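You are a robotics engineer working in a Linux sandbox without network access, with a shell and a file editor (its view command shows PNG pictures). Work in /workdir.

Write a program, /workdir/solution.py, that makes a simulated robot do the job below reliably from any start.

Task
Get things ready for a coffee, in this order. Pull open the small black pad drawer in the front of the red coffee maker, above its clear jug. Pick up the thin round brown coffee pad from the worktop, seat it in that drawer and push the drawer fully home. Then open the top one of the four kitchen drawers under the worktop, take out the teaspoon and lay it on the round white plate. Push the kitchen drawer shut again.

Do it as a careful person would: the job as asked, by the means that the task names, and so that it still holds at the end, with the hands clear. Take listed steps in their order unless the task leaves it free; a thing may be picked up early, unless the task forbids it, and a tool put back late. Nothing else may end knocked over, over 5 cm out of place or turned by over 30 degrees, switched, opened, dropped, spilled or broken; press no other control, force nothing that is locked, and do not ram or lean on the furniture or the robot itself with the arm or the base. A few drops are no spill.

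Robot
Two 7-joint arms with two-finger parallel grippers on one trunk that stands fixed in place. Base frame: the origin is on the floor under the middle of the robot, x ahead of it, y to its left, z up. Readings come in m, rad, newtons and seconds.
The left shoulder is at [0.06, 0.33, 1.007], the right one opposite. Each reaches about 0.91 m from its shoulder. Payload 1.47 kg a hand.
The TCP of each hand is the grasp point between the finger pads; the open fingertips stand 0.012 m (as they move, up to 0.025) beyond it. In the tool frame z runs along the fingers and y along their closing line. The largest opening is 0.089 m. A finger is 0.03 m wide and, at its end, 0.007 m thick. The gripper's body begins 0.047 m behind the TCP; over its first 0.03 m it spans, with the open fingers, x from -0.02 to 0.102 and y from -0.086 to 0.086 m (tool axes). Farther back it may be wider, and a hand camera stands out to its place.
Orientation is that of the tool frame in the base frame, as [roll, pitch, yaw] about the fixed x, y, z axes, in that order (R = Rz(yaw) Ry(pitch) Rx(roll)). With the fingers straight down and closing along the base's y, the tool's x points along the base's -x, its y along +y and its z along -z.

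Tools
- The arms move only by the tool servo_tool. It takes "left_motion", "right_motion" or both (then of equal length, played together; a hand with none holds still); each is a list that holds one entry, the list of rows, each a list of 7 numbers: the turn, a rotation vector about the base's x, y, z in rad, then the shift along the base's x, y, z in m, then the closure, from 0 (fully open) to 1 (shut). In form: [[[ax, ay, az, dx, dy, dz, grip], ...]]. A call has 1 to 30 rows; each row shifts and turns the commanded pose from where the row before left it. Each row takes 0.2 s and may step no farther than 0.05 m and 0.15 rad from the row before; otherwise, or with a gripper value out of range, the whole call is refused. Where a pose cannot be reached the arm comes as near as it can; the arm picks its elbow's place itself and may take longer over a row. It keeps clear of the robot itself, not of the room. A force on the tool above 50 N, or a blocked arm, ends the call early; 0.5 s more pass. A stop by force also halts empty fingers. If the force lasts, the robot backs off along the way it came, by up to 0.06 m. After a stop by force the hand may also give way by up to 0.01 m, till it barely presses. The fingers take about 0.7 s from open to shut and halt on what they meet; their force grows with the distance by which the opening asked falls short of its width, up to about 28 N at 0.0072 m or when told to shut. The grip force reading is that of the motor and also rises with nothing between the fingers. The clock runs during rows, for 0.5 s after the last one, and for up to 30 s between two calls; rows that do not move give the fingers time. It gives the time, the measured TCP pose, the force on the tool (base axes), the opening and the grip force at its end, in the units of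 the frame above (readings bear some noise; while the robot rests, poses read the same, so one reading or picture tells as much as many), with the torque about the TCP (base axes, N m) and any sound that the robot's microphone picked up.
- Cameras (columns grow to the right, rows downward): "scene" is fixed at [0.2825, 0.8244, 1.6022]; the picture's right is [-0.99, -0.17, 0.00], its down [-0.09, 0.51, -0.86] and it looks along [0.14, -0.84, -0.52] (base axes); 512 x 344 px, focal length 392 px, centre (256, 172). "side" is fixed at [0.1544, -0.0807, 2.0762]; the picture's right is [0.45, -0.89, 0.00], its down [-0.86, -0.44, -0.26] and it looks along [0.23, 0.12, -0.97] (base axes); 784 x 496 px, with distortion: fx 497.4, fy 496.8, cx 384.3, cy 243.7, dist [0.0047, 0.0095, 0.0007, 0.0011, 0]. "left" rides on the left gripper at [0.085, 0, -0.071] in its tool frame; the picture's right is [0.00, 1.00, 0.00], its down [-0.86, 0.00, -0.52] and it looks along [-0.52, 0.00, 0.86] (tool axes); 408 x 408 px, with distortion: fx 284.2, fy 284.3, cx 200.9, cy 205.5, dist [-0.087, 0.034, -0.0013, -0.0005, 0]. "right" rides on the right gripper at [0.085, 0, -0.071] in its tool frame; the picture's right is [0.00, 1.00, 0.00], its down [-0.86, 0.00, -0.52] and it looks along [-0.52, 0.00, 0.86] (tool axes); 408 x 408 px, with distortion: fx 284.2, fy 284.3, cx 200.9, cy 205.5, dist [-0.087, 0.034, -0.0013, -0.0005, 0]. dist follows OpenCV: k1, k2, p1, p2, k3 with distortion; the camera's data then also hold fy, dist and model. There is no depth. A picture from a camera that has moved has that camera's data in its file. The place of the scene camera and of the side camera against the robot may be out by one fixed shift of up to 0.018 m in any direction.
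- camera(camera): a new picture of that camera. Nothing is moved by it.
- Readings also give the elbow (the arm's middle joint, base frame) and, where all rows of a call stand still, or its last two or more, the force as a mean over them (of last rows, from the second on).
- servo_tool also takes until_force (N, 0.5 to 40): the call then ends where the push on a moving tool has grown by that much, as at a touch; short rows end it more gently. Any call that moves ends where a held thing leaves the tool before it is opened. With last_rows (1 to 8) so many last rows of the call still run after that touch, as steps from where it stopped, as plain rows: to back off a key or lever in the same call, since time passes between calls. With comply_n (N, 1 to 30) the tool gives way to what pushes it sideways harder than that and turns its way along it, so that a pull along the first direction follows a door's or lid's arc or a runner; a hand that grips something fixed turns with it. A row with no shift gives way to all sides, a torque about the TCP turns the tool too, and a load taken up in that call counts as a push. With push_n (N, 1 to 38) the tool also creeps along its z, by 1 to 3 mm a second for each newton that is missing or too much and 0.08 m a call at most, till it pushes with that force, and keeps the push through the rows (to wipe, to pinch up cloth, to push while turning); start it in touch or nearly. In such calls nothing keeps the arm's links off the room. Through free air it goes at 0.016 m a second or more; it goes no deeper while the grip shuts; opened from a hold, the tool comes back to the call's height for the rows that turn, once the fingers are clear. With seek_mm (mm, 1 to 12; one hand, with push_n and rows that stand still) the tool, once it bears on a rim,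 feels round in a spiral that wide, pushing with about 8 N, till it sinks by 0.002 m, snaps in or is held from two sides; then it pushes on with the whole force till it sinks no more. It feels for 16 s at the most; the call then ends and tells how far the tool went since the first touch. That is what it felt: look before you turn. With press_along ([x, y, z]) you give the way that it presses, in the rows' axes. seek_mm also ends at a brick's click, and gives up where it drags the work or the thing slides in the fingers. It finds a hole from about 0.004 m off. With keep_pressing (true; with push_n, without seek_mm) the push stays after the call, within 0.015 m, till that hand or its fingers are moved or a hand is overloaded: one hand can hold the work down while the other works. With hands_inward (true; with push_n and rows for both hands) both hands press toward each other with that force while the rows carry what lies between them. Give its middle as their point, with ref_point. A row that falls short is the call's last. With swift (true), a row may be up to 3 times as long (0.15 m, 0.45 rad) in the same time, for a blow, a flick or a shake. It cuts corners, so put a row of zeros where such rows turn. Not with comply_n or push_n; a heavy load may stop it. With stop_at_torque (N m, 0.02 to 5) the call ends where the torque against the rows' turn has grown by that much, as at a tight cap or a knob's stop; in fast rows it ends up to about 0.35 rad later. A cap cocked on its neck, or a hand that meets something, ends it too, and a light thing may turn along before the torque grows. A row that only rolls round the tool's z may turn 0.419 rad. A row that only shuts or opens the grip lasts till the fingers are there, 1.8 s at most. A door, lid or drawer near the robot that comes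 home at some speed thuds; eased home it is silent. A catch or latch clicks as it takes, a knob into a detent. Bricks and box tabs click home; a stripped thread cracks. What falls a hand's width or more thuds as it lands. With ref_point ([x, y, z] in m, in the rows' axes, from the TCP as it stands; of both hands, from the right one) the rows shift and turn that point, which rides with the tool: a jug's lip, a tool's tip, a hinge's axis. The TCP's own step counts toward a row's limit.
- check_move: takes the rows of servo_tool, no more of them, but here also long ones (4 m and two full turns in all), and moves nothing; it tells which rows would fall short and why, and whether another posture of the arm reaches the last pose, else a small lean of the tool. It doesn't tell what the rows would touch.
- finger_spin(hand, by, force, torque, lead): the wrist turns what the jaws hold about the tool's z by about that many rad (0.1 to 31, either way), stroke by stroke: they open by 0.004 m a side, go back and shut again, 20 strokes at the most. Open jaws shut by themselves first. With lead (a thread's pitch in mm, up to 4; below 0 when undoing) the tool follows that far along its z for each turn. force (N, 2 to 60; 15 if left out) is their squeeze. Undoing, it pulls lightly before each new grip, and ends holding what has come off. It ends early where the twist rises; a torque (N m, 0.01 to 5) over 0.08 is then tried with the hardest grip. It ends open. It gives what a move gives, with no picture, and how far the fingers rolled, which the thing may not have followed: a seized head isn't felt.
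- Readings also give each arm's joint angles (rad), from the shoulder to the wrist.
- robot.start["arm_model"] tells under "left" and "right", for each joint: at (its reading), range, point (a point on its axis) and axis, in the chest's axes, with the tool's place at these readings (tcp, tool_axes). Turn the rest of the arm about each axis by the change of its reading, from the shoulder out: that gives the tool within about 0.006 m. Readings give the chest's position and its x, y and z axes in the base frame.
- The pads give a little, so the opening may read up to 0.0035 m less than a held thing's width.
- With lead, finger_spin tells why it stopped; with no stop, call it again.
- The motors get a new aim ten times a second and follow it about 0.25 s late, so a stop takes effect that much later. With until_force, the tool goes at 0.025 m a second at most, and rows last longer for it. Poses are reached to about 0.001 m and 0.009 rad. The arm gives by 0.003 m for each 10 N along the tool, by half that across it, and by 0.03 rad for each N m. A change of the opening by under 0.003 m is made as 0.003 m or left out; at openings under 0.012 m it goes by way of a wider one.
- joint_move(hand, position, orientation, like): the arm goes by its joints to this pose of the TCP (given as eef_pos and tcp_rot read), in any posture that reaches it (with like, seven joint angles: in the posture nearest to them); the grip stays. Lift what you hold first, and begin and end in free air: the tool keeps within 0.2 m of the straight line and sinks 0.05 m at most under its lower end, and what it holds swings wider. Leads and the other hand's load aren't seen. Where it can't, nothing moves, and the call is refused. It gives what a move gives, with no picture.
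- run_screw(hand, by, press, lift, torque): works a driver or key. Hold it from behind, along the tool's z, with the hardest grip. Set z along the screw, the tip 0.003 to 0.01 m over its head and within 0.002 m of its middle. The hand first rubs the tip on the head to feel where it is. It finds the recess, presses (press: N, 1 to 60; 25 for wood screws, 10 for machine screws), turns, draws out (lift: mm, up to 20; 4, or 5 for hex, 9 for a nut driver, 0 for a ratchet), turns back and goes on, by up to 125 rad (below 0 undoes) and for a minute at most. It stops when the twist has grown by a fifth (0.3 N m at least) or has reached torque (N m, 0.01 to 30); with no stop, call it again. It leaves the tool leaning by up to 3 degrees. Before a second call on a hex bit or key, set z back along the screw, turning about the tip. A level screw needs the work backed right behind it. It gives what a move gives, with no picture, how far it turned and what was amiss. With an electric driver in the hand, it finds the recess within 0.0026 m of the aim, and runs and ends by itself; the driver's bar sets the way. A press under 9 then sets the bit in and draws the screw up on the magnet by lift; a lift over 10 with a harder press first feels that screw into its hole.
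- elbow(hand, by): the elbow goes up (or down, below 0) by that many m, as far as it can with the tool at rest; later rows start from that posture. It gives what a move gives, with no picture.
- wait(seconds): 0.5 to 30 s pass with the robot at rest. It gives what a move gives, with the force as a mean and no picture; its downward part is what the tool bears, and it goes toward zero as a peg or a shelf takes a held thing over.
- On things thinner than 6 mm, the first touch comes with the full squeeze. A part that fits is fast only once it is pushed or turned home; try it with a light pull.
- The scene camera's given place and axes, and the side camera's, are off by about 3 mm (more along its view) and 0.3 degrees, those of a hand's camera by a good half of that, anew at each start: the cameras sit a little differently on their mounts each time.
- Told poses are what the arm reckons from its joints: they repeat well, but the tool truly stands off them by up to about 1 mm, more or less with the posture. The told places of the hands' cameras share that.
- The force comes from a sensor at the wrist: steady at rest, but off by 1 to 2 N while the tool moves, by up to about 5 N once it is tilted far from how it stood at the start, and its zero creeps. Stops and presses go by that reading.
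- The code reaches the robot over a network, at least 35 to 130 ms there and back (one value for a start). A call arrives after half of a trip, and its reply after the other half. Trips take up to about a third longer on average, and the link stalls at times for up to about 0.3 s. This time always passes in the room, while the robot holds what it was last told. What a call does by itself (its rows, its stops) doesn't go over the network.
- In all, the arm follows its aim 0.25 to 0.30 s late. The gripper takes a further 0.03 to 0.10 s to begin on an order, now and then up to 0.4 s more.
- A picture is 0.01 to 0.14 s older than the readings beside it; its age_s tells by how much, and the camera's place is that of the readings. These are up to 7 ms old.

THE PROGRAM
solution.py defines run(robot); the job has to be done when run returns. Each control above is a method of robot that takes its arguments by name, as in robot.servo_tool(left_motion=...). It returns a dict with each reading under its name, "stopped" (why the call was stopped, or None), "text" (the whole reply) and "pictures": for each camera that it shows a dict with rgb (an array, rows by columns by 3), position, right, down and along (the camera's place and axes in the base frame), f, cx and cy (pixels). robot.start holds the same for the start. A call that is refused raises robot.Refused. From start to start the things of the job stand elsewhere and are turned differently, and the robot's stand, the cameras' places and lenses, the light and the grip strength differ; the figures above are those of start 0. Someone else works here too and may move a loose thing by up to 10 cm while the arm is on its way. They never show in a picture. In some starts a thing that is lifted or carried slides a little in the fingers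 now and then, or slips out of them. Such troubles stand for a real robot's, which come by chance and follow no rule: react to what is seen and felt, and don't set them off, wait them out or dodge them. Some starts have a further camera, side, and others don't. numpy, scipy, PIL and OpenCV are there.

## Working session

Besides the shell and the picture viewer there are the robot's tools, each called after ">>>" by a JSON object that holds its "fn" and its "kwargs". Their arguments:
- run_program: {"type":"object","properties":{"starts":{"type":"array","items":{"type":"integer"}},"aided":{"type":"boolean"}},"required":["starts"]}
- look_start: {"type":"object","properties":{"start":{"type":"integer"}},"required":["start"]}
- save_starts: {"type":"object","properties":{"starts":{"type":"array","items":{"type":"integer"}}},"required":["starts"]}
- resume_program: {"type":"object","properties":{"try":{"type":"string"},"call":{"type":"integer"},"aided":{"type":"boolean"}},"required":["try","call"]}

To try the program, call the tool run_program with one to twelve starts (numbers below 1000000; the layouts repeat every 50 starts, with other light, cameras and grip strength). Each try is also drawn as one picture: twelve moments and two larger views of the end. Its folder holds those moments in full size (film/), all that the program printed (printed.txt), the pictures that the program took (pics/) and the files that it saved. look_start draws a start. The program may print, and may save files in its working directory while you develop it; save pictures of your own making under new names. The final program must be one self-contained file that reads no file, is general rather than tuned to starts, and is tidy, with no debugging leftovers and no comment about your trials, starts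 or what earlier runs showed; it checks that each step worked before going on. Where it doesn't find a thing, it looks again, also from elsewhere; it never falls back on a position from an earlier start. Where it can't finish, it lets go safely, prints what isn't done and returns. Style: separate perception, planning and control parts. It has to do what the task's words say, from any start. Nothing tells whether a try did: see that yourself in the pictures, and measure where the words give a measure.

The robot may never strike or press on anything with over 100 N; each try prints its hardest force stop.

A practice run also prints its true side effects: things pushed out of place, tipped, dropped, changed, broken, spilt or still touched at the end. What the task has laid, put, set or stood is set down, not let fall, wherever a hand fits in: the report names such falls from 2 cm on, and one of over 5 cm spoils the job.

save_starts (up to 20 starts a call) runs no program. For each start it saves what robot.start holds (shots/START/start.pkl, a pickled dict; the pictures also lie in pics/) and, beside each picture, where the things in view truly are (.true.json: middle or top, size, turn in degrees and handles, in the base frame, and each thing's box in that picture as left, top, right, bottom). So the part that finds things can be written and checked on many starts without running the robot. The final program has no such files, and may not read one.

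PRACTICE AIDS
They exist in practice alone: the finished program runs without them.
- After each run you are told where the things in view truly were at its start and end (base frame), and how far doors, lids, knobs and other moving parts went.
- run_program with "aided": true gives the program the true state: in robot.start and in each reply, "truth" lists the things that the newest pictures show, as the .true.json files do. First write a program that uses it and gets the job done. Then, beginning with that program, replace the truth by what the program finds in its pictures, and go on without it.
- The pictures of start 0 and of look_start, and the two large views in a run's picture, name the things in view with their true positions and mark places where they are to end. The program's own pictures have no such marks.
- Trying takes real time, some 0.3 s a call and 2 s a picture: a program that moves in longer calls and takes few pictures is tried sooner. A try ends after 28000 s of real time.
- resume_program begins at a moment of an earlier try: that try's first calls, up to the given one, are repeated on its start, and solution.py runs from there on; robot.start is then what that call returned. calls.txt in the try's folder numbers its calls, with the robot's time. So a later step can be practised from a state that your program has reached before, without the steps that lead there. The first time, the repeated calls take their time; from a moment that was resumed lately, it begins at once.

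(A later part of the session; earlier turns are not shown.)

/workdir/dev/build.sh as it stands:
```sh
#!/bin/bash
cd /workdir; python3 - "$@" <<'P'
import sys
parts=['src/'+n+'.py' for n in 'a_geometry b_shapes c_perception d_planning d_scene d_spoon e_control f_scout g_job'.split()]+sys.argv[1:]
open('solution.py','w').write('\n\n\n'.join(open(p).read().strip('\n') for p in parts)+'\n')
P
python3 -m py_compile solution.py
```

```bash
cd /workdir; dev/build.sh; cp solution.py old/solution_052.py; rm -rf old/src_052; cp -r src old/src_052; sed -n 1,740p solution.py
```

```text
"""Get things ready for a coffee: a pad into the coffee maker, a teaspoon onto the plate.

Parts: geometry, the shapes of the things, perception, planning, control, looking, the job.
All lengths are in metres, angles in radians, places in the robot's base frame unless
a Frame is named.
"""
from collections import Counter, namedtuple
from contextlib import suppress
from copy import copy
from dataclasses import dataclass, field, replace
from functools import partial
from itertools import product

import cv2
import numpy as np
from scipy import ndimage, optimize
from scipy.spatial.transform import Rotation

# ======================================================================================
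# Geometry
# ======================================================================================

HANDS = ("left", "right")
UP = np.array([0.0, 0.0, 1.0])
rad = np.radians


class Trouble(Exception):
    """An attempt at a step has failed."""


class Hopeless(Trouble):
    """A step cannot be done, however often it is tried."""


def turn(axis, angle):
    return Rotation.from_euler(axis, angle).as_matrix()


def tool_axes(heading, lean=0.0, roll=0.0):
    """Fingers down, tipped forward by lean towards heading, then rolled about themselves.

    With no roll they close across the heading and the camera trails behind them."""
    return turn("z", heading) @ turn("y", -lean) @ np.diag([-1.0, 1.0, -1.0]) @ turn("z", roll)


def bearing(vector):
    return float(np.arctan2(vector[1], vector[0]))


def towards(heading):
    return np.array([np.cos(heading), np.sin(heading), 0.0])


def other_than(hand):
    return HANDS[1 - HANDS.index(hand)]


class Pose(namedtuple("Pose", "position axes")):
    """Place and orientation of a tool."""

    def shifted(self, offset):
        return Pose(self.position + offset, self.axes)

    def backed(self, distance):
        return self.shifted(-distance * self.axes[:, 2])

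    def turned(self, angle):
        """Turned about the upright line through the TCP."""
        return Pose(self.position, turn("z", angle) @ self.axes)

    def carry(self, points):
        """Where points that are given in the tool frame lie."""
        return self.position[..., None, :] + points @ self.axes.swapaxes(-1, -2)

    def gap_to(self, other):
        """The shift and the rotation vector that lead to the other pose."""
        return other.position - self.position, Rotation.from_matrix(other.axes @ self.axes.T).as_rotvec()


@dataclass(frozen=True)
class Frame:
    """An upright frame. For furniture and appliances x points into them, y to the left."""
    origin: np.ndarray
    heading: float

    @property
    def axes(self):
        cos, sin = np.cos(self.heading), np.sin(self.heading)
        return np.array([[cos, -sin, 0.0], [sin, cos, 0.0], [0.0, 0.0, 1.0]])

    @property
    def inward(self):
        return self.axes[:, 0]

    def to_base(self, local):
        return self.origin + np.asarray(local, float) @ self.axes.T

    def to_local(self, points):
        return (np.asarray(points, float) - self.origin) @ self.axes

    def moved(self, local):
        return Frame(self.to_base(local), self.heading)


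BASE = Frame(np.zeros(3), 0.0)


@dataclass(frozen=True)
class Box:
    """An obstacle. So many of the hand's balls, from the fingertips on, are free to meet it."""
    frame: Frame
    low: tuple
    high: tuple
    exempt: int = 0

    def distance(self, points):
        local = self.frame.to_local(points)
        beyond = np.maximum(np.subtract(self.low, local), local - self.high)
        return np.linalg.norm(np.maximum(beyond, 0), axis=-1) + np.minimum(beyond.max(axis=-1), 0)

    def hides(self, eye, points, margin):
        """Whether the box, grown by the margin, lies between the eye and each point."""
        start = self.frame.to_local(eye)
        ways = self.frame.to_local(points) - start + 1e-9
        low, high = (np.subtract(self.low, margin) - start) / ways, (np.add(self.high, margin) - start) / ways
        enter, leave = np.minimum(low, high).max(-1), np.maximum(low, high).min(-1)
        return (enter < leave) & (enter < 1) & (leave > 0)


def distances(points, boxes):
    """How far each ball's middle (second last axis) is from the nearest box that counts for it."""
    free = np.full(points.shape[:-1], np.inf)
    for box in boxes:
        free[..., box.exempt:] = np.minimum(free[..., box.exempt:], box.distance(points[..., box.exempt:, :]))
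    return free


# ======================================================================================
# Shapes: the build of the robot and of the things it handles (never their places)
# ======================================================================================

FULL_OPENING = 0.089
FINGER_HALF_WIDTH = 0.016
HAND_THICKNESS = 0.093  # at its thinnest, without the camera
STAND_FRONT = 0.16
STAND = [Box(BASE, (-0.14, -0.47, 0.70), (STAND_FRONT, 0.47, 0.752)),
         Box(BASE, (-0.14, -0.04, 0.75), (-0.06, 0.04, 1.45)),
         Box(BASE, (-0.17, -0.13, 1.45), (0.03, 0.13, 1.65))]

# Kitchen units, from the upper front edge of the worktop.
WORKTOP_THICKNESS = 0.04
LOW_THINGS = 0.035
APPLIANCE_SETBACK, APPLIANCE_HEIGHT = 0.19, 0.26
CUPBOARD_SETBACK, CUPBOARD_HEIGHT = 0.25, 0.53

# Kitchen drawer, from the middle of its handle's bar.
BAR_RADIUS, BAR_HALF_SPAN = 0.006, 0.08
FRONT_FACE, FRONT_BACK, FRONT_TOP, FRONT_HALF_WIDTH = 0.041, 0.059, 0.072, 0.297
TRAY_FRONT, TRAY_BACK, TRAY_FLOOR, TRAY_RIM, TRAY_HALF_WIDTH = 0.071, 0.49, -0.037, 0.041, 0.25
DRAWER_TRAVEL, DRAWER_PITCH, BAR_DEPTH = 0.46, 0.1435, 0.114
DRAWER_BAR = (-BAR_RADIUS, -BAR_HALF_SPAN, -BAR_RADIUS), (FRONT_FACE, BAR_HALF_SPAN, BAR_RADIUS)
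DRAWER_WALLS = [((FRONT_FACE, -FRONT_HALF_WIDTH, -FRONT_TOP), (FRONT_BACK, FRONT_HALF_WIDTH, FRONT_TOP)),
                ((FRONT_BACK, -FRONT_HALF_WIDTH, -FRONT_TOP), (TRAY_FRONT, FRONT_HALF_WIDTH, TRAY_RIM)),
                ((FRONT_BACK, -FRONT_HALF_WIDTH, -FRONT_TOP), (TRAY_BACK, -TRAY_HALF_WIDTH, TRAY_RIM)),
                ((FRONT_BACK, TRAY_HALF_WIDTH, -FRONT_TOP), (TRAY_BACK, FRONT_HALF_WIDTH, TRAY_RIM))]
DRAWER_BOTTOM = (FRONT_BACK, -FRONT_HALF_WIDTH, -FRONT_TOP), (TRAY_BACK, FRONT_HALF_WIDTH, TRAY_FLOOR)
HALF_HANDLE = np.array([(0.034, 0.0745, 0), (0.027, 0.0745, 0), (0.02, 0.0745, 0), (0.0137, 0.073, 0),
                        (0.0068, 0.067, 0), *((0.09 * y - 0.0015, y, 0) for y in (0.056, 0.046, 0.033, 0.02, 0.007))])
HANDLE_LINE = np.vstack([HALF_HANDLE, HALF_HANDLE[::-1] * (1, -1, 1)])

# Coffee maker, from the worktop under the middle of its shut pad drawer (the basket).
MAKER_BASE = (-0.0745, -0.2, 0.0), (0.135, 0.0837, 0.03)
MAKER_LID = (-0.062, -0.0743, 0.216), (0.136, 0.0743, 0.2485)
MAKER_COLUMN = (0.077, -0.0743, 0.03), (0.135, 0.0743, 0.2485)
MAKER_HEAD = (-0.057, -0.075, 0.161), (0.135, 0.075, 0.25)
MAKER_JUG = (-0.095, -0.05, 0.03), (0.06, 0.05, 0.137)
MAKER_TANK = (0.0, -0.19, 0.03), (0.135, 0.075, 0.2)
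TAB_ROOT, TAB_END, TAB_WIDTH, TAB_HEIGHT = -0.055, -0.090, 0.04, 0.185
BASKET_FLOOR, BASKET_RIM, BASKET_TRAVEL = 0.173, 0.2, 0.115
BASKET_BOWL = (-0.049, -0.049, BASKET_FLOOR - 0.005), (0.049, 0.049, BASKET_RIM)
BASKET_TAB = (TAB_END, -TAB_WIDTH / 2, TAB_HEIGHT - 0.006), (0.0, TAB_WIDTH / 2, TAB_HEIGHT + 0.006)

PAD_RADIUS, PAD_THICKNESS = 0.033, 0.011
PLATE_RADIUS, PLATE_RIM, PLATE_FLOOR = 0.1, 0.022, 0.005

# The teaspoon, from under its middle towards the bowl: rows of (x, half width, height of the edge).
SPOON = np.array([(-0.0705, 0.0, 0.0025), (-0.068, 0.0038, 0.0028), (-0.06, 0.0042, 0.003), (-0.04, 0.0037, 0.0056),
                  (-0.02, 0.0027, 0.0093), (0.0, 0.0018, 0.0127), (0.022, 0.002, 0.0125), (0.027, 0.0083, 0.0097),
                  (0.034, 0.0125, 0.009), (0.044, 0.0145, 0.0085), (0.055, 0.0127, 0.008), (0.064, 0.0083, 0.009),
                  (0.0695, 0.0, 0.0095)])
SPOON_OUTLINE = np.array([(-0.066, 0, 0.01), (-0.02, 0, 0.01), (0.047, 0.012, 0.01), (0.047, -0.012, 0.01),
                          (0.066, 0, 0.01)])


def block(low, high, bevel):
    """Corners of a box with bevelled edges."""
    return np.array([np.where(signs, high, low) + np.where(signs, -bevel, bevel) * inset
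                     for signs in product((0, 1), repeat=3) for inset in 1 - np.eye(3)])


def drum(*rings, square=0.0):
    """Points round a body with these (radius, height) rings, drawn apart to a rounded square."""
    circle = np.array([towards(angle) for angle in rad(np.arange(3.75, 360, 7.5))])
    return np.vstack([radius * circle + square * np.sign(circle) + height * UP for radius, height in rings])


PAD_BODY = drum((PAD_RADIUS, 0.002), (PAD_RADIUS, 0.007), (0.8 * PAD_RADIUS, PAD_THICKNESS))
CENTRED_PAD = drum((0.75 * PAD_RADIUS, -PAD_THICKNESS / 2), (PAD_RADIUS, 0), (0.75 * PAD_RADIUS, PAD_THICKNESS / 2))
PLATE_BODY = drum((PLATE_RADIUS, PLATE_RIM - 0.003), (PLATE_RADIUS, PLATE_RIM))
BASKET_BODIES = [drum((0.0315, BASKET_RIM - 0.001), (0.0275, BASKET_FLOOR - 0.004), square=0.018),
                 block((-0.085, -TAB_WIDTH / 2, 0.18), (TAB_ROOT, TAB_WIDTH / 2, 0.188), 0.001)]
MAKER_BODIES = [block(*MAKER_BASE, 0.008), block(*MAKER_LID, 0.004), block(*MAKER_COLUMN, 0.008)]


def finger_reach(width):
    """How far the fingertips stand beyond the TCP at this opening."""
    return np.sqrt(0.055 ** 2 - (width / 2 - 0.0087) ** 2) - 0.0305


def hand_in_view(width):
    """Corners, in the tool frame, of the convex parts of a hand that its own camera sees."""
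    tip, half = finger_reach(width), width / 2
    fingers = [list(product((-0.017, 0.017), (half - 0.001, half + 0.008), (tip + 0.001, tip - 0.045))),
               list(product((-0.016, 0.016), (half + 0.003, half + 0.014), (tip - 0.017, tip - 0.05))),
               [*product((-0.012, 0.012), (half + 0.002, half + 0.02), (tip - 0.038, tip - 0.05)),
                *product((-0.012, 0.012), (0.004, 0.05 + 0.4 * width), (-0.046 - 0.2 * width, -0.062))]]
    body = list(product((-0.02, 0.031), (-0.06, 0.06), (-0.048, -0.06)))
    return [np.multiply(part, (1, side, 1)) for part in fingers for side in (1, -1)] + [np.array(body)]


FINGERTIP_BALLS, FINGER_BALLS = 4, 10


def hand_balls(width):
    """Balls (x, y, z, radius) in the tool frame that outline a hand, from the fingertips up."""
    tip, half = finger_reach(width), width / 2
    knuckle = np.array([0.0, 0.045 + 0.4 * width, -0.042 - 0.27 * width, 0.009])
    half_hand = [(0.012, half + 0.003, tip - 0.004, 0.005), (-0.012, half + 0.003, tip - 0.004, 0.005),
                 (0.009, half + 0.007, tip - 0.018, 0.008), (-0.009, half + 0.007, tip - 0.018, 0.008),
                 (0.0, half + 0.005, tip - 0.042, 0.015), knuckle,
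                 (knuckle + (0.0, half + 0.009, tip - 0.045, 0.013)) / 2]
    for back in np.linspace(0.0, 0.078, 6):
        radius = 0.012 + 0.2 * back
        half_hand += [(x, 0.052 - 0.07 * back - radius, -0.06 - back, radius)
                      for x in (radius - 0.021 - 0.18 * back, 0.030 + 0.09 * back - radius)]
    half_hand += [(-0.05, 0.012, z, 0.006) for z in (-0.087, -0.103, -0.118)]
    half_hand += [(0.077, 0.013, -0.081, 0.002), (0.096, 0.013, -0.0695, 0.002), (0.108, 0.013, -0.092, 0.002)]
    camera = [(0.094, 0.0, -0.086, 0.016), (0.07, 0.0, -0.105, 0.009), (0.054, 0.0, -0.116, 0.009),
              (0.038, 0.0, -0.126, 0.008)]
    wrist = [(0.0, 0.0, -0.165, 0.040), (0.0, 0.045, -0.17, 0.015), (0.0, 0.0, -0.19, 0.042),
             (0.0, 0.0, -0.22, 0.048), (0.0, 0.0, -0.255, 0.055)]
    return np.array([np.multiply(ball, (1, side, 1, 1)) for ball in half_hand for side in (1, -1)] + camera + wrist)


# ======================================================================================
# Perception: finding things in pictures
# ======================================================================================

class View:
    """A picture with the geometry of its camera. A hand's camera has part of it hidden by that hand."""

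    def __init__(self, picture, tool=None, width=None):
        self.colour = np.log(picture["rgb"].astype(np.float32) + 6)
        self.eye = np.array(picture["position"], float)
        self.axes = np.array([picture["right"], picture["down"], picture["along"]], float)
        self.focal = np.array([picture["f"], picture.get("fy", picture["f"])], float)
        self.centre = np.array([picture["cx"], picture["cy"]], float)
        self.distortion = np.array(picture.get("dist", np.zeros(5)), float)
        self.open = np.zeros(self.colour.shape[:2], np.uint8)
        self.open[2:-2, 2:-2] = 1
        if tool is not None:
            for part in hand_in_view(width):
                self.paint(self.open, tool.carry(part), 0)

    def project(self, points):
        local = (points - self.eye) @ self.axes.T
        x, y = np.moveaxis(local[..., :2] / np.maximum(local[..., 2:], 1e-3), -1, 0)
        k1, k2, p1, p2, k3 = self.distortion
        square = np.minimum(x * x + y * y, 2.0)
        scale = 1 + square * (k1 + square * (k2 + square * k3)) + 2 * np.clip(p1 * y + p2 * x, -0.1, 0.1)
        return np.stack([x * scale + p2 * square, y * scale + p1 * square], -1) * self.focal + self.centre

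    def on_level(self, pixels, height):
        """The points at that height which the pixels show."""
        matrix = np.array([[self.focal[0], 0, self.centre[0]], [0, self.focal[1], self.centre[1]], [0, 0, 1]])
        flat = cv2.undistortPoints(np.reshape(pixels, (-1, 1, 2)).astype(float), matrix, self.distortion)[:, 0]
        rays = np.column_stack([flat, np.ones(len(flat))]) @ self.axes
        return self.eye + rays * (height - self.eye[2]) / np.minimum(rays[:, 2:], -1e-3)

    def paint(self, mask, points, value):
        """Fill what the convex body with these corners covers."""
        corners = np.round(16 * np.clip(self.project(points), -20000, 20000)).astype(np.int32)
        cv2.fillConvexPoly(mask, cv2.convexHull(corners), value, shift=4)

    def within(self, points):
        """The same view, but with only that in sight which the convex body with these corners covers."""
        part, covered = copy(self), np.zeros_like(self.open)
        self.paint(covered, points, 1)
        part.open = self.open * covered
        return part

    def read(self, image, points):
        """An image's values where the points appear, and whether they are in sight."""
        pixels = np.clip(self.project(points), -9, 9999).astype(np.float32).reshape(-1, points.shape[-2], 2)
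        values = cv2.remap(image.astype(np.float32, copy=False), pixels, None, cv2.INTER_LINEAR,
                           borderMode=cv2.BORDER_REPLICATE)
        seen = cv2.remap(self.open, pixels, None, cv2.INTER_NEAREST) > 0
        return values.reshape(points.shape[:-1] + image.shape[2:]), seen.reshape(points.shape[:-1])

    @property
    def brightness(self):
        return self.colour.mean(axis=2)

    @property
    def warmth(self):
        return self.colour[..., 0] - self.colour[..., 2]

    @property
    def redness(self):
        return self.colour[..., 0] - self.colour[..., 1]
< truncated lines 322-454 >
...)[..., None, :])
        return sum(handle_contrast(view, image, lines) for view, image in zip(views, images))

    trials = np.array(list(product(np.arange(-0.016, 0.0161, 0.002), repeat=3)))
    handle = handle.moved(trials[score(trials).argmax()])
    offsets, best = climb(score, (0.001, 0.001, 0.001))
    return handle.moved(offsets) if best > 0.1 * len(views) else None


def find_drawer(views, handle):
    """The handle's place somewhere along the drawer's runner, or None."""
    outs = np.arange(0, DRAWER_TRAVEL, 0.003)
    lines = handle.to_base(HANDLE_LINE - outs[:, None, None] * (1, 0, 0))
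    score = sum(handle_contrast(view, image, lines) for view, image in zip(views, handle_images(views)))
    return refine_handle(views, handle.moved((-outs[score.argmax()], 0, 0)))


def outline(view, corners):
    """Points along the outline that a convex body shows, and steps of one pixel outward from them."""
    pixels = view.project(corners).astype(np.float32)
    hull = cv2.convexHull(pixels, returnPoints=False)[:, 0]
    hull = np.append(hull, hull[0])
    way = np.append(0, np.cumsum(np.linalg.norm(np.diff(pixels[hull], axis=0), axis=1)))
    places = np.linspace(0, way[-1], int(np.clip(way[-1] / 5, 24, 200)))
    points = np.column_stack([np.interp(places, way, coordinate) for coordinate in corners[hull].T])
    steps = across(view, points) * ((points - view.eye) @ view.axes[2] / view.focal[0])[:, None]
    return points, steps * np.sign(np.sum(steps * (points - corners.mean(0))))


def fit_outline(views, images, bodies, frame, freedom, spreads):
    """Move a frame till the outlines of its convex bodies lie where the images fall from 1 to 0.

    freedom holds the rows of (x, y, z, heading) along which it may move; spreads are the
    blurs in pixels, from coarse to fine. Also gives the share of the outline that is borne out."""
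    def moved(offsets):
        change = np.asarray(offsets) @ freedom
        return Frame(frame.to_base(change[:3]), frame.heading + change[3])

    def falls(offsets):
        there, found = moved(offsets), []
        for view, image, probe in zip(views, blurred, probes):
            (inside, outside), seen = view.read(image, there.to_base(probe))
            found.append((inside - outside)[seen.all(0)])
        return np.concatenate(found)

    for spread in spreads:
        blurred, probes = [blur(image, spread) for image in images], []
        for view in views:
            points, steps = map(np.vstack, zip(*(outline(view, frame.to_base(body)) for body in bodies)))
            probes.append(frame.to_local(np.array([points - 1.5 * spread * steps, points + 1.5 * spread * steps])))
        best, _ = climb(lambda offsets: np.clip(falls(offsets), -0.2, 1).sum(), np.full(len(freedom), 0.002 * spread))
        frame = moved(best)
    return frame, falls(np.zeros(len(freedom)))


FREE = np.diag([1.0, 1.0, 1.0, 6.0])
STANDING, SLIDING = FREE[[0, 1, 3]], FREE[:2]


def red_image(view):
    red, green = np.exp(view.colour[..., 0]), np.exp(view.colour[..., 1] + np.median(view.redness))
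    plain = view.redness - np.median(view.redness) > 0.9
    return np.clip((red - green) / (np.median((red - green)[plain]) if plain.sum() > 50 else 100), 0, 1.2)


def find_maker(views, kitchen):
    """The coffee maker: the place on the worktop where its build covers red in all views. Or None."""
    places = grid(kitchen, np.arange(0.06, 0.5, 0.015), np.arange(-1.0, 1.0, 0.015)).reshape(-1, 3)
    inside = np.vstack([0.75 * body[::3] + 0.25 * body.mean(0) for body in MAKER_BODIES])
    images, fits = [red_image(view) for view in views], []
    for heading in kitchen.heading + rad([0, -20, 20, -40, 40]):
        points = places[:, None] + inside @ turn("z", heading).T
        sights = (view.read(image > 0.5, points) for view, image in zip(views, images))
        cover = sum(np.mean((red - 0.5) * seen, axis=1) for red, seen in sights)
        if cover.max() > 0.2:
            rough = Frame(places[cover.argmax()], heading)
            fits.append(fit_outline(views, images, MAKER_BODIES, rough, STANDING, (6, 3)))
    return max(fits, key=lambda fit: fit[1].sum())[0] if fits else None


def refine_maker(views, maker):
    """The coffee maker's place from near views, or None if they do not show it there."""
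    maker, found = fit_outline(views, [red_image(view) for view in views], MAKER_BODIES, maker, FREE, (10, 5, 2, 1))
    return maker if np.sum(found > 0.3) > 50 * len(views) and np.mean(found > 0.3) > 0.3 else None


def dark_image(view):
    light = np.exp(view.colour.max(axis=2) - np.median(view.brightness))
    return np.clip(1.7 - 2.2 * light, 0, 1) * (red_image(view) < 0.2)


def find_basket(view, maker):
    """The frame of the black pad drawer, somewhere along its runner, or None."""
    dark, free = dark_image(view), view.open.copy()
    view.paint(free, maker.to_base(MAKER_BODIES[1]), 0)
    evidence = (np.maximum(dark, brown_image(view)) - 0.6) * free
    fits = []
    for out in np.arange(0, BASKET_TRAVEL + 0.005, 0.002):
        covered = np.zeros_like(free)
        for body in BASKET_BODIES:
            view.paint(covered, maker.moved((-out, 0, 0)).to_base(body), 1)
        fits.append((np.sum(evidence * covered), np.sum(free * covered), out))
    score, area, out = max(fits)
    if score < 0.05 * area or area < 300:
        return None
    basket = maker.moved((-out, 0, 0))
    return basket if out < 0.06 else fit_outline([view], [dark], BASKET_BODIES, basket, SLIDING, (2, 1))[0]


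def find_disc(view, image, radius, frame, spans):
    """The middle of the circle in the frame's level round which the image falls most, and by how much.

    spans are the ranges of x and y to search. Rim that is out of sight counts against a circle."""
    step = min(0.003, radius / 20)
    points = grid(frame, *(np.arange(low - radius, high + radius, step) for low, high in spans))
    values, seen = view.read(image, points)
    seen = ndimage.binary_erosion(seen, iterations=2)
    slopes = -4 * np.array(np.gradient(blur(values, 1.0))) * seen
    slopes /= np.maximum(1, np.hypot(*slopes))
    half = 1 + int(radius / step)
    offsets = np.mgrid[-half:half + 1, -half:half + 1]
    lengths = np.maximum(np.hypot(*offsets), 1)
    ring = np.maximum(0, 1.5 - np.abs(lengths - radius / step))
    ring /= ring.sum()
    fall = sum(sum_under(slope, ring * offset / lengths) for slope, offset in zip(slopes, offsets))
    fall /= 0.3 + 0.7 * sum_under(seen, ring)
    return points[np.unravel_index(fall.argmax(), fall.shape)], fall.max()


def brown_image(view):
    warmth, redness, brightness = (blur(image, 0.7) - np.median(image)
                                   for image in (view.warmth, view.redness, view.brightness))
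    return (np.clip(warmth / 0.4, 0, 1) * np.clip(redness / 0.04 - 1, 0, 1) * np.clip((0.42 - redness) / 0.08, 0, 1)
            * np.clip((warmth - 1.4 * redness) / 0.04, 0, 1) * (brightness > -1.25))


def find_pad(view, support, spans, least):
    """The point under the middle of the pad that lies on the level of the support, or None."""
    image = brown_image(view)
    middle, fall = find_disc(view, image, PAD_RADIUS, support.moved((0, 0, PAD_THICKNESS / 2)), spans)
    if fall < least:
        return None
    rough = Frame(middle - PAD_THICKNESS / 2 * UP, 0.0)
    return fit_outline([view], [image], [PAD_BODY], rough, SLIDING, (2, 1))[0].origin


def find_fallen_pad(views, worktop, spans):
    """The pose of the middle of a pad that may lean or lie on something, from views of different sides; or None."""
    images = [brown_image(view) * view.open for view in views]
    points = grid(worktop, *(np.arange(*span, 0.004) for span in spans)).reshape(-1, 3)
    points = points + np.arange(0.005, 0.045, 0.005)[:, None, None] * UP
    brown = np.prod([view.read(blur(image, 15), points)[0] for view, image in zip(views, images)], axis=0)
    middle = points[np.unravel_index(brown.argmax(), brown.shape)]

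    def pose(offsets):
        return Pose(middle + offsets[:3], Rotation.from_rotvec(np.append(offsets[3:], 0) / PAD_RADIUS).as_matrix())

    def covered(offsets):
        body = pose(offsets).carry(CENTRED_PAD)
        return [image[view.within(body).open > 0] - 0.4 for view, image in zip(views, images)]

    def score(offsets):
        return sum(map(np.sum, covered(offsets)))

    tilts = [np.append(np.zeros(3), tilt) for tilt in product(PAD_RADIUS * rad(np.arange(-90, 91, 15)), repeat=2)
             if np.hypot(*tilt) <= PAD_RADIUS * np.pi / 2]
    fits = [(start, *climb(lambda offsets: score(start + offsets), np.full(5, 0.004)))
            for start in sorted(tilts, key=score)[-4:]]
    start, offsets, _ = max(fits, key=lambda fit: fit[2])
    borne_out = all(len(values) > 400 and values.mean() > 0.25 for values in covered(start + offsets))
    return pose(start + offsets) if borne_out else None


def in_sight(view, points, screens):
    seen = view.read(view.open, points)[1]
    for screen in screens:
        seen &= ~screen.hides(view.eye, points, 0.004)
    return seen


FINE = 0.0012  # the mesh of the grids in which edges are looked for


def edge_field(view, points, seen):
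    """The edges in a grid that are sharper than its grain, as complex numbers.

    Their size is up to 1, and their angle twice that of the slope, so that both sides of a line agree."""
    nearest = tuple(ndimage.distance_transform_edt(~seen, return_distances=False, return_indices=True))
    values = view.read(blur(view.brightness, 0.5), points)[0][nearest]
    slopes = np.dot(np.stack(np.gradient(values - blur(values, 2.0)), -1), (1, 1j))
    grain = 0.025 + 0.002 * cv2.medianBlur(np.clip(1000 * np.abs(slopes), 0, 255).astype(np.uint8)[nearest], 51)
    return seen * slopes ** 2 / (np.abs(slopes) ** 2 + grain ** 2)


def find_rims(view, worktop, body, screens):
    """Points on the rims of whatever stands near the pad with this body: long sharp edges other than its own."""
    pad = body.mean(0)
    points = grid(Frame(pad + 0.013 * UP, worktop.heading), *2 * [np.arange(-0.12, 0.12, FINE)])
    itself = view.read(view.within(pad + 1.05 * (body - pad)).open, points)[0] > 0
    seen = in_sight(view, points, screens) & ~itself & (worktop.to_local(points)[..., 0] > 0.015)
    edges = edge_field(view, points, ndimage.binary_erosion(seen, iterations=2))
    aligned = np.abs(ndimage.gaussian_filter(edges, 3)) > 0.2
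    lines, _ = ndimage.label(aligned & (np.abs(edges) > 0.45), np.ones((3, 3)))
    apart = np.linalg.norm((points - pad)[..., :2], axis=-1) > PAD_RADIUS + 0.015
    return points[(lines > 0) & np.isin(lines, lines[apart])]


def white_image(view):
    return np.min(view.colour - np.median(view.colour, axis=(0, 1)), axis=2) / 0.4


def find_plate(view, worktop, spans, least):
    """The point on the worktop under the middle of the white plate, or None."""
    image = white_image(view)
    middle, fall = find_disc(view, image, PLATE_RADIUS, worktop.moved((0, 0, PLATE_RIM)), spans)
    if fall < least:
        return None
    rough = Frame(middle - PLATE_RIM * UP, 0.0)
    return fit_outline([view], [image], [PLATE_BODY], rough, SLIDING, (2, 1))[0].origin


def spoon_outline():
    """Points all round the spoon's edge."""
    side = SPOON * (1, -1, 1)
    corners = np.vstack([SPOON, side[-2::-1]])
    way = np.append(0, np.cumsum(np.linalg.norm(np.diff(corners, axis=0), axis=1)))
    return np.column_stack([np.interp(np.arange(0, way[-1], 0.0025), way, coordinate) for coordinate in corners.T])


def match_spoon(view, support, spans, screens):
    """The best score and frame for a spoon: edges along its handle and all over its bowl, but none round it."""
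    points = grid(support.moved((0, 0, 0.007)), *(np.arange(low, high, FINE) for low, high in spans))
    seen = ndimage.binary_erosion(in_sight(view, points, screens), iterations=2)
    if seen.sum() < 400:
        return None
    edges = edge_field(view, points, seen)
    sharp = np.abs(edges) - np.median(np.abs(edges[seen])) * seen
    matches = []
    for heading in rad(np.arange(0, 360, 4)):
        x, y = np.tensordot(turn("z", -heading)[:2, :2], FINE * np.mgrid[-82:83, -82:83], 1)
        beyond = np.maximum(np.abs(y) - np.interp(x, SPOON[:, 0], SPOON[:, 1]), np.abs(x) - SPOON[-1, 0])
        lengthwise = -(edges * np.exp(-2j * heading)).real
        handle = mean_under(lengthwise, (beyond < 0.0015) & (x < 0.022))
        left, right = (mean_under(sharp, (beyond < 0.0015) & (x > 0.026) & (side * y > 0.004)) for side in (1, -1))
        beside = mean_under(sharp, (beyond > 0.005) & (beyond < 0.012))
        onward = np.maximum(*(mean_under(lengthwise, (np.abs(y) < 0.004) & (np.abs(x - end) < 0.01))
                              for end in (-0.087, 0.087)))
        scores = (0.3 * handle + 0.15 * (left + right) + 0.8 * np.min([handle, left, right], axis=0)
                  - 0.7 * beside - 0.4 * np.maximum(onward, 0))
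        middle = points[np.unravel_index(scores.argmax(), scores.shape)]
        matches.append((scores.max(), Frame(middle - 0.007 * UP, support.heading + heading)))
    return max(matches, key=lambda match: match[0])


def fit_spoon(view, spoon, screens):
    """Move the spoon a little, till its outline lies along edges."""
    line = spoon_outline()
    points = spoon.to_base(line)
    steps = across(view, points) * ((points - view.eye) @ view.axes[2] / view.focal[0])[:, None]
    seen, image = in_sight(view, points, screens), blur(view.brightness, 0.7)

    def score(offsets):
        offsets = np.asarray(offsets)[..., None, :]
        there = spoon.to_base(line + offsets * (1, 1, 0) + offsets[..., 2:] * np.cross(UP, line) / 0.06)
        (one, two), _ = view.read(image, np.array([there - steps, there + steps]))
        return np.sum(np.minimum(np.abs(one - two) / 0.2, 1) * seen, axis=-1) / max(seen.sum(), 1)

    trials = np.array(list(product(np.arange(-4, 5) * 0.0015, np.arange(-5, 6) * 0.0008, np.arange(-4, 5) * 0.001)))
    first = trials[np.argmax(score(trials) - 8 * np.linalg.norm(trials, axis=1))]
    x, y, swing = first + climb(lambda offsets: score(first + offsets), np.full(3, 0.0005))[0]
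    return Frame(spoon.to_base((x, y, 0)), spoon.heading + swing / 0.06)


def find_spoon(views, support, spans, screens, least):
    """The frame of the spoon that lies on the level of the support, from the best of the views; or None."""
    matches = [(match, view) for view in views if (match := match_spoon(view, support, spans, screens))]
    (score, spoon), view = max(matches, key=lambda entry: entry[0][0], default=((0, None), None))
    return fit_spoon(view, spoon, screens) if score >= least else None


# ======================================================================================
# Planning: postures and paths that are in reach and keep clear
# ======================================================================================

class Chain:
    """Kinematics of one arm, for many postures at once."""
```

```bash
cd /workdir; cat src/g_job.py
```

```text
# ======================================================================================
# The job
# ======================================================================================

Step = namedtuple("Step", "words act check attempts")


class Job:
    """The steps. Each begins by looking, ends with the hand open and clear, and has a check of its own."""
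    HOME = 0.008  # as near to shut as the cameras can tell
    OUT = BASKET_TRAVEL - 0.012

    def __init__(self, robot):
        self.scene = Scene()
        self.mover = Mover(robot, self.scene)
        self.arms = self.mover.arms
        self.scout = Scout(self.mover, robot.start["pictures"])
        self.spoon = self.pad_in_basket = self.pad_taken_at = None
        self.laid = False
        self.tried = Counter()
        self.misses = []  # places at which the fingers failed to get the pad

    def achieve(self, step):
        for _ in range(step.attempts):
            try:
                step.act()
            except Trouble as trouble:
                print(f"Trying to {step.words}: {trouble}.")
                if isinstance(trouble, Hopeless):
                    break
            with suppress(Trouble):
                if step.check():
                    return True
        return False

    def begin(self, options, obstacles=None):
        option = self.mover.begin(options, obstacles)
        if option is None:
            raise Trouble("no hand has room and reach for it")
        return option

    def slide(self, options, motion):
        """Grip a part of a drawer and move it by motion(hand, way); gives how far it has moved."""
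        arms, option = self.arms, self.begin(options, self.scene.fixtures())
        hand, (_, first, last, clear), thickness = option.hand, option.poses, option.notes["thickness"]
        try:
            if not arms.line(hand, first, step=arms.SLOW, until_force=8):
                raise Trouble("the fingers met something on their way to the drawer")
            if abs(arms.clamp(hand) - thickness) > 0.005:
                raise Trouble("the fingers missed the drawer")
            motion(hand, last.position - first.position)
            if abs(arms.width(hand) - thickness) > 0.005:
                raise Trouble("the drawer slipped from the fingers")
            return arms.pose(hand).position - first.position
        finally:
            arms.set_width(hand, option.width)
            arms.go(hand, arms.pose(hand).shifted(clear.position - last.position))

    def set_down(self, hand, opening):
        """Lower what the hand holds till it is borne, and open the fingers; tells whether it was held till then."""
        height = self.scene.kitchen.to_local(self.arms.pose(hand).position)[2] - finger_reach(self.arms.width(hand))
        if self.arms.holding(hand) and not self.arms.feel(hand, -max(height - PLATE_RIM, 0) * UP, 2.5, step=0.004):
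            self.arms.feel(hand, -0.2 * UP, 2.5)
        held = self.arms.holding(hand)
        self.arms.set_width(hand, opening)
        return held

    # The coffee maker

    def open_basket(self):
        if self.scene.kitchen is None:
            self.scout.worktop()
        self.scout.maker()
        self.slide(tab_options(self.scene, BASKET_TRAVEL - 0.002), self.arms.slide)

    def basket_is_open(self):
        if self.scene.maker:
            self.scout.basket()
        return self.scene.basket_out >= self.OUT

    def seat_pad(self):
        """Carry the pad into the basket; or else lay it flat, slide it to where the fingers have room, or nudge it."""
        scene = self.scene
        if scene.basket_out < self.OUT:
            return self.open_basket()
        if self.pad_in_basket is not None:
            self.tried["nudge"] += 1
            return self.slide_pad(self.pad_in_basket, scene.basket().to_base(BASKET_FLOOR * UP))
        if propped := self.pad_taken_at is not None and self.tried["righting"] < 3 and self.scout.propped_pad():
            return self.right_pad(*propped)
        pad, rims = self.scout.pad()
        missed = any(np.linalg.norm(pad - place) < 0.01 for place in self.misses)
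        if option := not missed and self.mover.begin(pad_options(scene, pad, rims)):
            return self.carry_pad(option, pad)
        if self.tried["slide"] >= 3:
            raise Hopeless("the fingers find no room round the pad")
        self.tried["slide"] += 1
        goal = roomy_place(scene, pad, rims)
        if scene.under_basket(pad):
            self.shut_basket()
        self.slide_pad(pad, goal)

    def slide_pad(self, pad, goal):
        hand = self.begin(dragging_options(self.scene, pad, goal)).hand
        try:
            self.arms.drag(hand, goal - pad)
        finally:
            self.arms.go(hand, self.arms.pose(hand).shifted(0.04 * UP), step=0.01)

    def right_pad(self, pad, rims):
        """Lay a pad that has slipped and is propped on something back where it was taken from."""
        self.tried["righting"] += 1
        option = self.begin(righting_options(pad, rims, self.pad_taken_at))
        arms, hand, (_, hold, *carry, _) = self.arms, option.hand, option.poses
        try:
            if not arms.line(hand, hold, step=0.004, until_force=3):
                arms.go(hand, arms.pose(hand).shifted(0.004 * UP))
            if arms.pose(hand).position[2] < hold.position[2] + 0.009:
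                arms.set_width(hand, 0.0)
            if not (arms.holding(hand) and arms.line(hand, *carry, step=0.015)):
                raise Trouble("the pad did not come free")
            self.scout.last_seen["coffee pad"] = self.pad_taken_at
        finally:
            self.set_down(hand, PAD_OPENING)
            arms.go(hand, arms.pose(hand).shifted(0.04 * UP), step=0.01)

    def grip_pad(self, hand, hold):
        """Feel for the worktop beside the pad and shut the fingers just above it; tells whether they hold the pad."""
        arms = self.arms
        arms.go(hand, hold.shifted(0.035 * UP))
        arms.feel(hand, -0.05 * UP, 4, step=0.004)
        if arms.pose(hand).position[2] > hold.position[2] + 0.007:
            return False
        arms.go(hand, arms.pose(hand).shifted(0.0048 * UP), step=0.003)
        return -0.008 < arms.set_width(hand, 0.0) - 2 * PAD_RADIUS < 0.0015

    def carry_pad(self, option, pad):
        arms, hand, (_, hold, lifted, *carry, seat) = self.arms, option.hand, option.poses
        seen = self.scout.pad_ahead(hand, pad)
        if seen is None or np.linalg.norm(seen - pad) > 0.015:
            raise Trouble("the pad is no longer where it was")
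        hold = hold.shifted((seen - pad) / 2)
        try:
            if not self.grip_pad(hand, hold):
                self.misses.append(pad)
                raise Trouble("the fingers missed the pad")
            if self.pad_taken_at is None:
                self.pad_taken_at = pad
            if not (arms.line(hand, lifted, step=0.015) and arms.line(hand, *carry, step=0.025) and arms.holding(hand)):
                self.scout.last_seen["coffee pad"] = arms.pose(hand).position
                raise Trouble("the pad did not get to the drawer")
            arms.go(hand, carry[-1])
            arms.feel(hand, seat.position - arms.pose(hand).position, 3, step=0.004)
            arms.set_width(hand, 2 * PAD_RADIUS + 0.007)
            arms.set_width(hand, 2 * PAD_RADIUS - 0.002)
        except Trouble:
            self.set_down(hand, PAD_OPENING)
            raise
        finally:
            arms.go(hand, arms.pose(hand).shifted(0.04 * UP), step=0.01)

    def pad_is_seated(self):
        """Whether the pad lies in the basket's middle or, once nudged, at least on its floor."""
        pad = self.pad_in_basket = self.scout.basket()
        play = 0.015 if self.tried["nudge"] else 0.008
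        return pad is not None and np.abs(self.scene.basket().to_local(pad)[:2]).max() < play

    def shut_basket(self):
        self.slide(tab_options(self.scene, 0.0), partial(self.arms.slide_home, forces=(4, 8, 16)))
        self.scene.basket_out = 0.0

    def basket_is_shut(self):
        self.scout.maker()
        return self.scene.basket_out < self.HOME

    # The kitchen drawer

    def slide_drawer(self, options, end, motion):
        scene = self.scene
        try:
            scene.drawer_out -= self.slide(options(scene, end), motion) @ scene.handle.inward
        except Trouble:
            self.scout.drawer()
            raise

    def open_drawer(self):
        """Pull the handle till a hand gets at the drawer's front from above, and then that.

        Where the robot's stand leaves little room, the drawer comes out right up to it."""
        scene, arms = self.scene, self.arms
        if scene.handle is None:
            self.scout.handle()
        end = min(scene.drawer_room(), WIDE_OPEN)
        if end < HANDLE_FREE:
            return self.slide_drawer(handle_options, end + 0.012, arms.slide_to_touch)
        if scene.drawer_out < RIM_FREE - 0.01:
            self.slide_drawer(handle_options, RIM_FREE, arms.slide)
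        self.slide_drawer(rim_options, end, arms.slide)

    def drawer_is_open(self):
        scene = self.scene
        return scene.handle is not None and scene.drawer_out > min(scene.drawer_room(), WIDE_OPEN) - 0.015

    def shut_drawer(self):
        if self.scene.drawer_out > HANDLE_FREE + 0.015:
            self.slide_drawer(rim_options, RIM_FREE, self.arms.slide)
        self.slide_drawer(handle_options, 0.0, partial(self.arms.slide_home, forces=(28, 40)))

    def drawer_is_shut(self):
        self.scout.drawer()
        return self.scene.drawer_out < self.HOME

    # The teaspoon

    def lay_spoon(self):
        """Carry the spoon to the plate, or else get it to where a hand has room for that."""
        if self.scene.gap() < HAND_THICKNESS:
            raise Hopeless("the drawer meets the robot's stand before a hand fits in")
        self.spoon = self.scout.plate() or self.scout.spoon(self.spoon)
        if self.spoon is None:
            return self.jog_spoon(0.1)
        self.spoon = self.scene.settled(self.spoon)
        depth = self.scene.too_deep(self.spoon.origin)
        option = self.begin_pinch(PLAIN_PINCHES, EASY)
        if option is None and abs(depth) > 0.012 and self.tried["jog"] < 5:
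            return self.jog_spoon(depth)
        if option := option or self.begin_pinch(AWKWARD_PINCHES, TIGHTEST):
            return self.carry_spoon(option)
        if not self.scene.in_drawer(self.spoon.origin):
            raise Trouble("no hand has room to get at the teaspoon")
        self.jog_spoon(0.07)  # against the drawer's front, which turns it

    def jog_spoon(self, shift):
        """Rock the drawer so that the spoon slides forward by about that much."""
        if self.tried["jog"] >= 9:
            raise Hopeless("the teaspoon does not come into reach")
        end = self.scene.drawer_out - 0.095
        self.tried["jog"] += 1
        options = rim_options if end > RIM_FREE - 0.01 else handle_options
        self.slide_drawer(options, end, partial(self.arms.jog, shift=shift))
        if self.spoon:
            self.spoon = Frame(self.spoon.origin - shift * self.scene.handle.inward, self.spoon.heading)

    def begin_pinch(self, pinches, least):
        """Go to the start of the best pinch that has that clearance and has not failed; gives its option, or None."""
        sketches = pinch_sketches(self.scene, self.spoon, [pinch for pinch in pinches if not self.tried[pinch]], least)
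        plans = [carrying_options(self.scene, self.spoon, pinch)
                 for pinch in self.mover.planner.holds(sketches, self.arms.joints(), 20)]
        for options in sorted(filter(None, plans), key=lambda options: options[0].penalty):
            if option := self.mover.begin(options):
                self.tried[option.notes["hold"]] += 1
                return option
        return None

    def descend(self, hand, way):
        """Go down the way until the fingertips touch."""
        if not self.arms.line(hand, *rest_of(way[:0:-1], self.arms.pose(hand)), step=0.005, until_force=7):
            raise Trouble("the hand met something on its way down")
        self.arms.feel(hand, way[0].backed(-0.008).position - self.arms.pose(hand).position, 3)

    def ascend(self, hand, way):
        return self.arms.line(hand, *rest_of(way[1:], self.arms.pose(hand)), step=0.005, until_force=8)

    def lift_spoon(self, hand, way, pinch):
        """Go down the way, pinch the spoon and bring it up. If that fails, the hand comes up empty."""
        arms = self.arms
        try:
            self.descend(hand, way)
            if pinch.side:
                arms.set_width(hand, 0.013)
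                arms.feel(hand, -0.008 * UP, 3)
            arms.set_width(hand, 0.0)
            if not arms.holding(hand):
                raise Trouble("the fingers missed the teaspoon")
            if not (self.ascend(hand, way) and arms.holding(hand)):
                raise Trouble("the teaspoon did not come up")
        except Trouble:
            if arms.holding(hand):
                with suppress(Trouble):
                    self.descend(hand, way)
            arms.set_width(hand, SPOON_OPENING)
            self.ascend(hand, way)
            raise

    def follow_plate(self, hand):
        """Keep the hand over the plate's middle, if the plate has been moved."""
        for _ in range(2):
            moved = self.scout.plate_below(hand) - self.scene.plate
            if np.linalg.norm(moved) < 0.03:
                return
            self.scene.plate = self.scene.plate + moved
            self.arms.go(hand, self.arms.pose(hand).shifted(moved), step=0.025)

    def carry_spoon(self, option):
        arms, hand = self.arms, option.hand
        self.lift_spoon(hand, option.notes["way"], option.notes["hold"])
        try:
            if not (arms.line(hand, *option.notes["carry"], step=0.025) and arms.holding(hand)):
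                raise Trouble("the teaspoon did not get to the plate")
            self.follow_plate(hand)
        finally:
            self.spoon = Frame(self.scene.ground_under(arms.pose(hand).position), option.notes["heading"])
            above = arms.pose(hand)
            self.laid = self.set_down(hand, SPOON_OPENING)
            arms.go(hand, above)

    def spoon_is_on_plate(self):
        spoon = self.laid and self.scout.plate()
        return bool(spoon) and np.linalg.norm(spoon.origin - self.scene.plate) < 0.045

    def carry_out(self):
        """Do the steps in their order; gives the words of those that are not done."""
        errands = [(Step("pull open the pad drawer", self.open_basket, self.basket_is_open, 3),
                    Step("seat the coffee pad in its drawer", self.seat_pad, self.pad_is_seated, 9),
                    Step("push the pad drawer home", self.shut_basket, self.basket_is_shut, 3)),
                   (Step("open the top kitchen drawer", self.open_drawer, self.drawer_is_open, 4),
                    Step("lay the teaspoon on the plate", self.lay_spoon, self.spoon_is_on_plate, 15),
                    Step("push the kitchen drawer shut", self.shut_drawer, self.drawer_is_shut, 3))]
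        undone = []
        for opening, *rest in errands:
            if undone or not self.achieve(opening):
                undone += [opening, *rest]
            else:
                undone += [step for step in rest if not self.achieve(step)]
        for hand in HANDS if self.scene.kitchen else ():
            with suppress(Trouble):
                self.mover.park(hand)
        return [step.words for step in undone]


def run(robot):
    undone = Job(robot).carry_out()
    if undone:
        print(f"Not done: {'; '.join(undone)}.")
    else:
        print("The pad is in the coffee maker and the teaspoon is on the plate.")
```

```bash
cd /workdir; python3 -c "
import random
r=random.SystemRandom()
s=r.sample(range(2000,900000),12); print(s,[x%50 for x in s])"; sed -n 322,454p solution.py
```

```text
[324127, 320469, 704785, 213986, 673157, 740296, 347028, 713808, 376230, 295005, 147698, 662920] [27, 19, 35, 36, 7, 46, 28, 8, 30, 5, 48, 20]


def washed_out(picture):
    return np.mean(picture["rgb"].min(axis=2) >= 250) > 0.1


def grid(frame, xs, ys):
    """Points of a frame's level plane; rows go along x, columns along y."""
    return frame.to_base(np.stack(np.meshgrid(xs, ys, [0.0], indexing="ij"), -1)[:, :, 0])


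def blur(image, spread):
    return cv2.GaussianBlur(np.asarray(image, np.float32), (0, 0), spread)


def sum_under(image, weights):
    return cv2.filter2D(image.astype(np.float32), -1, weights, borderType=cv2.BORDER_CONSTANT)


def mean_under(image, weights):
    return sum_under(image, weights / weights.sum())


def likeness(first, second, heights):
    """For each height, how alike two views look round every third pixel if what it shows lies at that height."""
    pixels = np.stack(np.meshgrid(*map(np.arange, first.open.shape[::-1])), -1)
    rays = first.on_level(pixels, first.eye[2] - 1).reshape(*first.open.shape, 3) - first.eye
    one, two = (blur(view.brightness, 0.7) - blur(view.brightness, 2.0) for view in (first, second))
    one, two = (np.clip(detail / np.sqrt(blur(detail ** 2, 2.0) + 1e-5), -2, 2) for detail in (one, two))
    layers = []
    for height in heights:
        other, seen = second.read(two, first.eye + rays * (first.eye[2] - height))
        alike = blur(one * other, 4.0) / np.sqrt(blur(one ** 2, 4.0) * blur(other ** 2, 4.0) + 1e-3)
        layers.append((alike * seen * first.open)[::3, ::3])
    return np.array(layers)


def near_edge(points):
    """The frame on the straight line at which level points begin, seen from the robot."""
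    places, edges = np.arange(STAND_FRONT, 1.2, 0.004), []
    for heading in rad(np.arange(-90, 90.1, 0.5)):
        before = np.searchsorted(np.sort(points @ towards(heading)), places)
        step = before[10:] - 3 * before[:-10]
        edges.append((step.max(), places[step.argmax()], heading))
    _, distance, heading = max(edges)
    return Frame(distance * towards(heading) + points[0, 2] * UP, heading)


def find_worktop(pairs):
    """The worktop's front edge, or None, from pairs of views that were taken a short way apart.

    Its speckles look alike in both views only when they are taken to lie at the right height."""
    heights = np.arange(0.7, 1.1, 0.005)
    volumes = [likeness(first, second, heights) for first, second in pairs]
    support = sum(np.maximum(volume - 0.4, 0).sum(axis=(1, 2)) for volume in volumes)
    level = np.argmax(support)
    peak = np.maximum(support - 0.6 * support[level], 0) * (np.abs(heights - heights[level]) < 0.02)
    height, points = np.average(heights, weights=peak), []
    for (first, _), volume in zip(pairs, volumes):
        level_here = (volume[level] > 0.5) & (np.abs(volume.argmax(0) - level) <= 2)
        level_here = ndimage.binary_opening(level_here, np.ones((5, 5)))
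        if level_here.any():
            points.extend(first.on_level(3 * np.argwhere(level_here)[:, ::-1], height))
    return near_edge(np.array(points)) if len(points) >= 500 else None


def climb(score, steps):
    """The offsets, each of about the size of its step, at which the score is highest; and that score."""
    simplex = np.vstack([np.zeros(len(steps)), np.diag(steps)])
    best = optimize.minimize(lambda offsets: -score(offsets), simplex[0], method="Nelder-Mead",
                             options=dict(initial_simplex=simplex, xatol=1e-4, fatol=1e-5))
    return best.x, -best.fun


def across(view, line):
    """Unit vectors that cross a line (second last axis) squarely as the view shows it."""
    vectors = np.cross(np.gradient(line, axis=-2), line - view.eye)
    return vectors / np.linalg.norm(vectors, axis=-1, keepdims=True)


def refine_edge(views, kitchen):
    """Move the worktop's edge to where its grey face meets the cream of the units below."""
    views = [view for view in views if kitchen.to_local(view.eye)[0] < -0.08]
    if not views:
        return kitchen
    images = [blur(view.warmth + 0.3 * view.brightness, 0.8) for view in views]
    kitchen = kitchen.moved((0, np.mean([kitchen.to_local(view.eye)[1] for view in views]), 0))
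    line = np.linspace((0, -0.7, -WORKTOP_THICKNESS), (0, 0.7, -WORKTOP_THICKNESS), 140)

    def frame(inward, swing):
        return Frame(kitchen.to_base((inward, 0, 0)), kitchen.heading + swing)

    def score(offsets):
        points, total = frame(*offsets).to_base(line), 0.0
        for view, image in zip(views, images):
            step = across(view, points) * np.linalg.norm(points - view.eye, axis=1, keepdims=True) * 1.5 / view.focal[0]
            (under, over), seen = view.read(image, np.array([points + step, points - step]))
            total += np.sum(np.clip(under - over, -0.25, 0.25) * seen.all(0))
        return total

    kitchen = frame(*max(product(np.arange(-0.02, 0.03, 0.002), rad(np.arange(-2, 2.1, 0.4))), key=score))
    return frame(*climb(score, (0.001, 0.002))[0])


def handle_contrast(view, image, lines):
    """How much darker and greyer than their surroundings handles with these middle lines are."""
    offsets = BAR_RADIUS * across(view, lines)
    probes = np.array([lines + share * offsets for share in (-1.5, -0.6, 0.6, 1.5)])
    (left, inner_left, inner_right, right), seen = view.read(image, probes)
    contrast = np.clip(left - inner_left, -0.4, 0.4) + np.clip(right - inner_right, -0.4, 0.4)
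    return np.mean((contrast - 0.5 * np.minimum(np.abs(left - right), 0.8)) * seen.all(0), axis=-1)


def handle_images(views):
    return [blur(view.brightness + view.warmth, 0.6) for view in views]


def find_handle(views, kitchen):
    """The top one of the four handles that stand in a column under the worktop, or None."""
    places = np.array([(x, y, -BAR_DEPTH) for x in (-0.008, -0.004, 0, 0.004) for y in np.arange(-1.0, 1.0, 0.004)])
    column = HANDLE_LINE - DRAWER_PITCH * np.arange(4)[:, None, None] * UP
    lines = kitchen.to_base(places[:, None, None] + column)
    score = np.max([handle_contrast(view, image, lines).mean(1).reshape(4, -1).max(0)
                    for view, image in zip(views, handle_images(views))], axis=0)
    return kitchen.moved((0, places[score.argmax(), 1], -BAR_DEPTH)) if score.max() > 0.11 else None


def refine_handle(views, handle):
    """The handle's place from near views, or None if they do not show it there."""
    images = handle_images(views)

    def score(offsets):
        lines = handle.to_base(HANDLE_LINE + np.asarray(offsets)[..., None, :])
```

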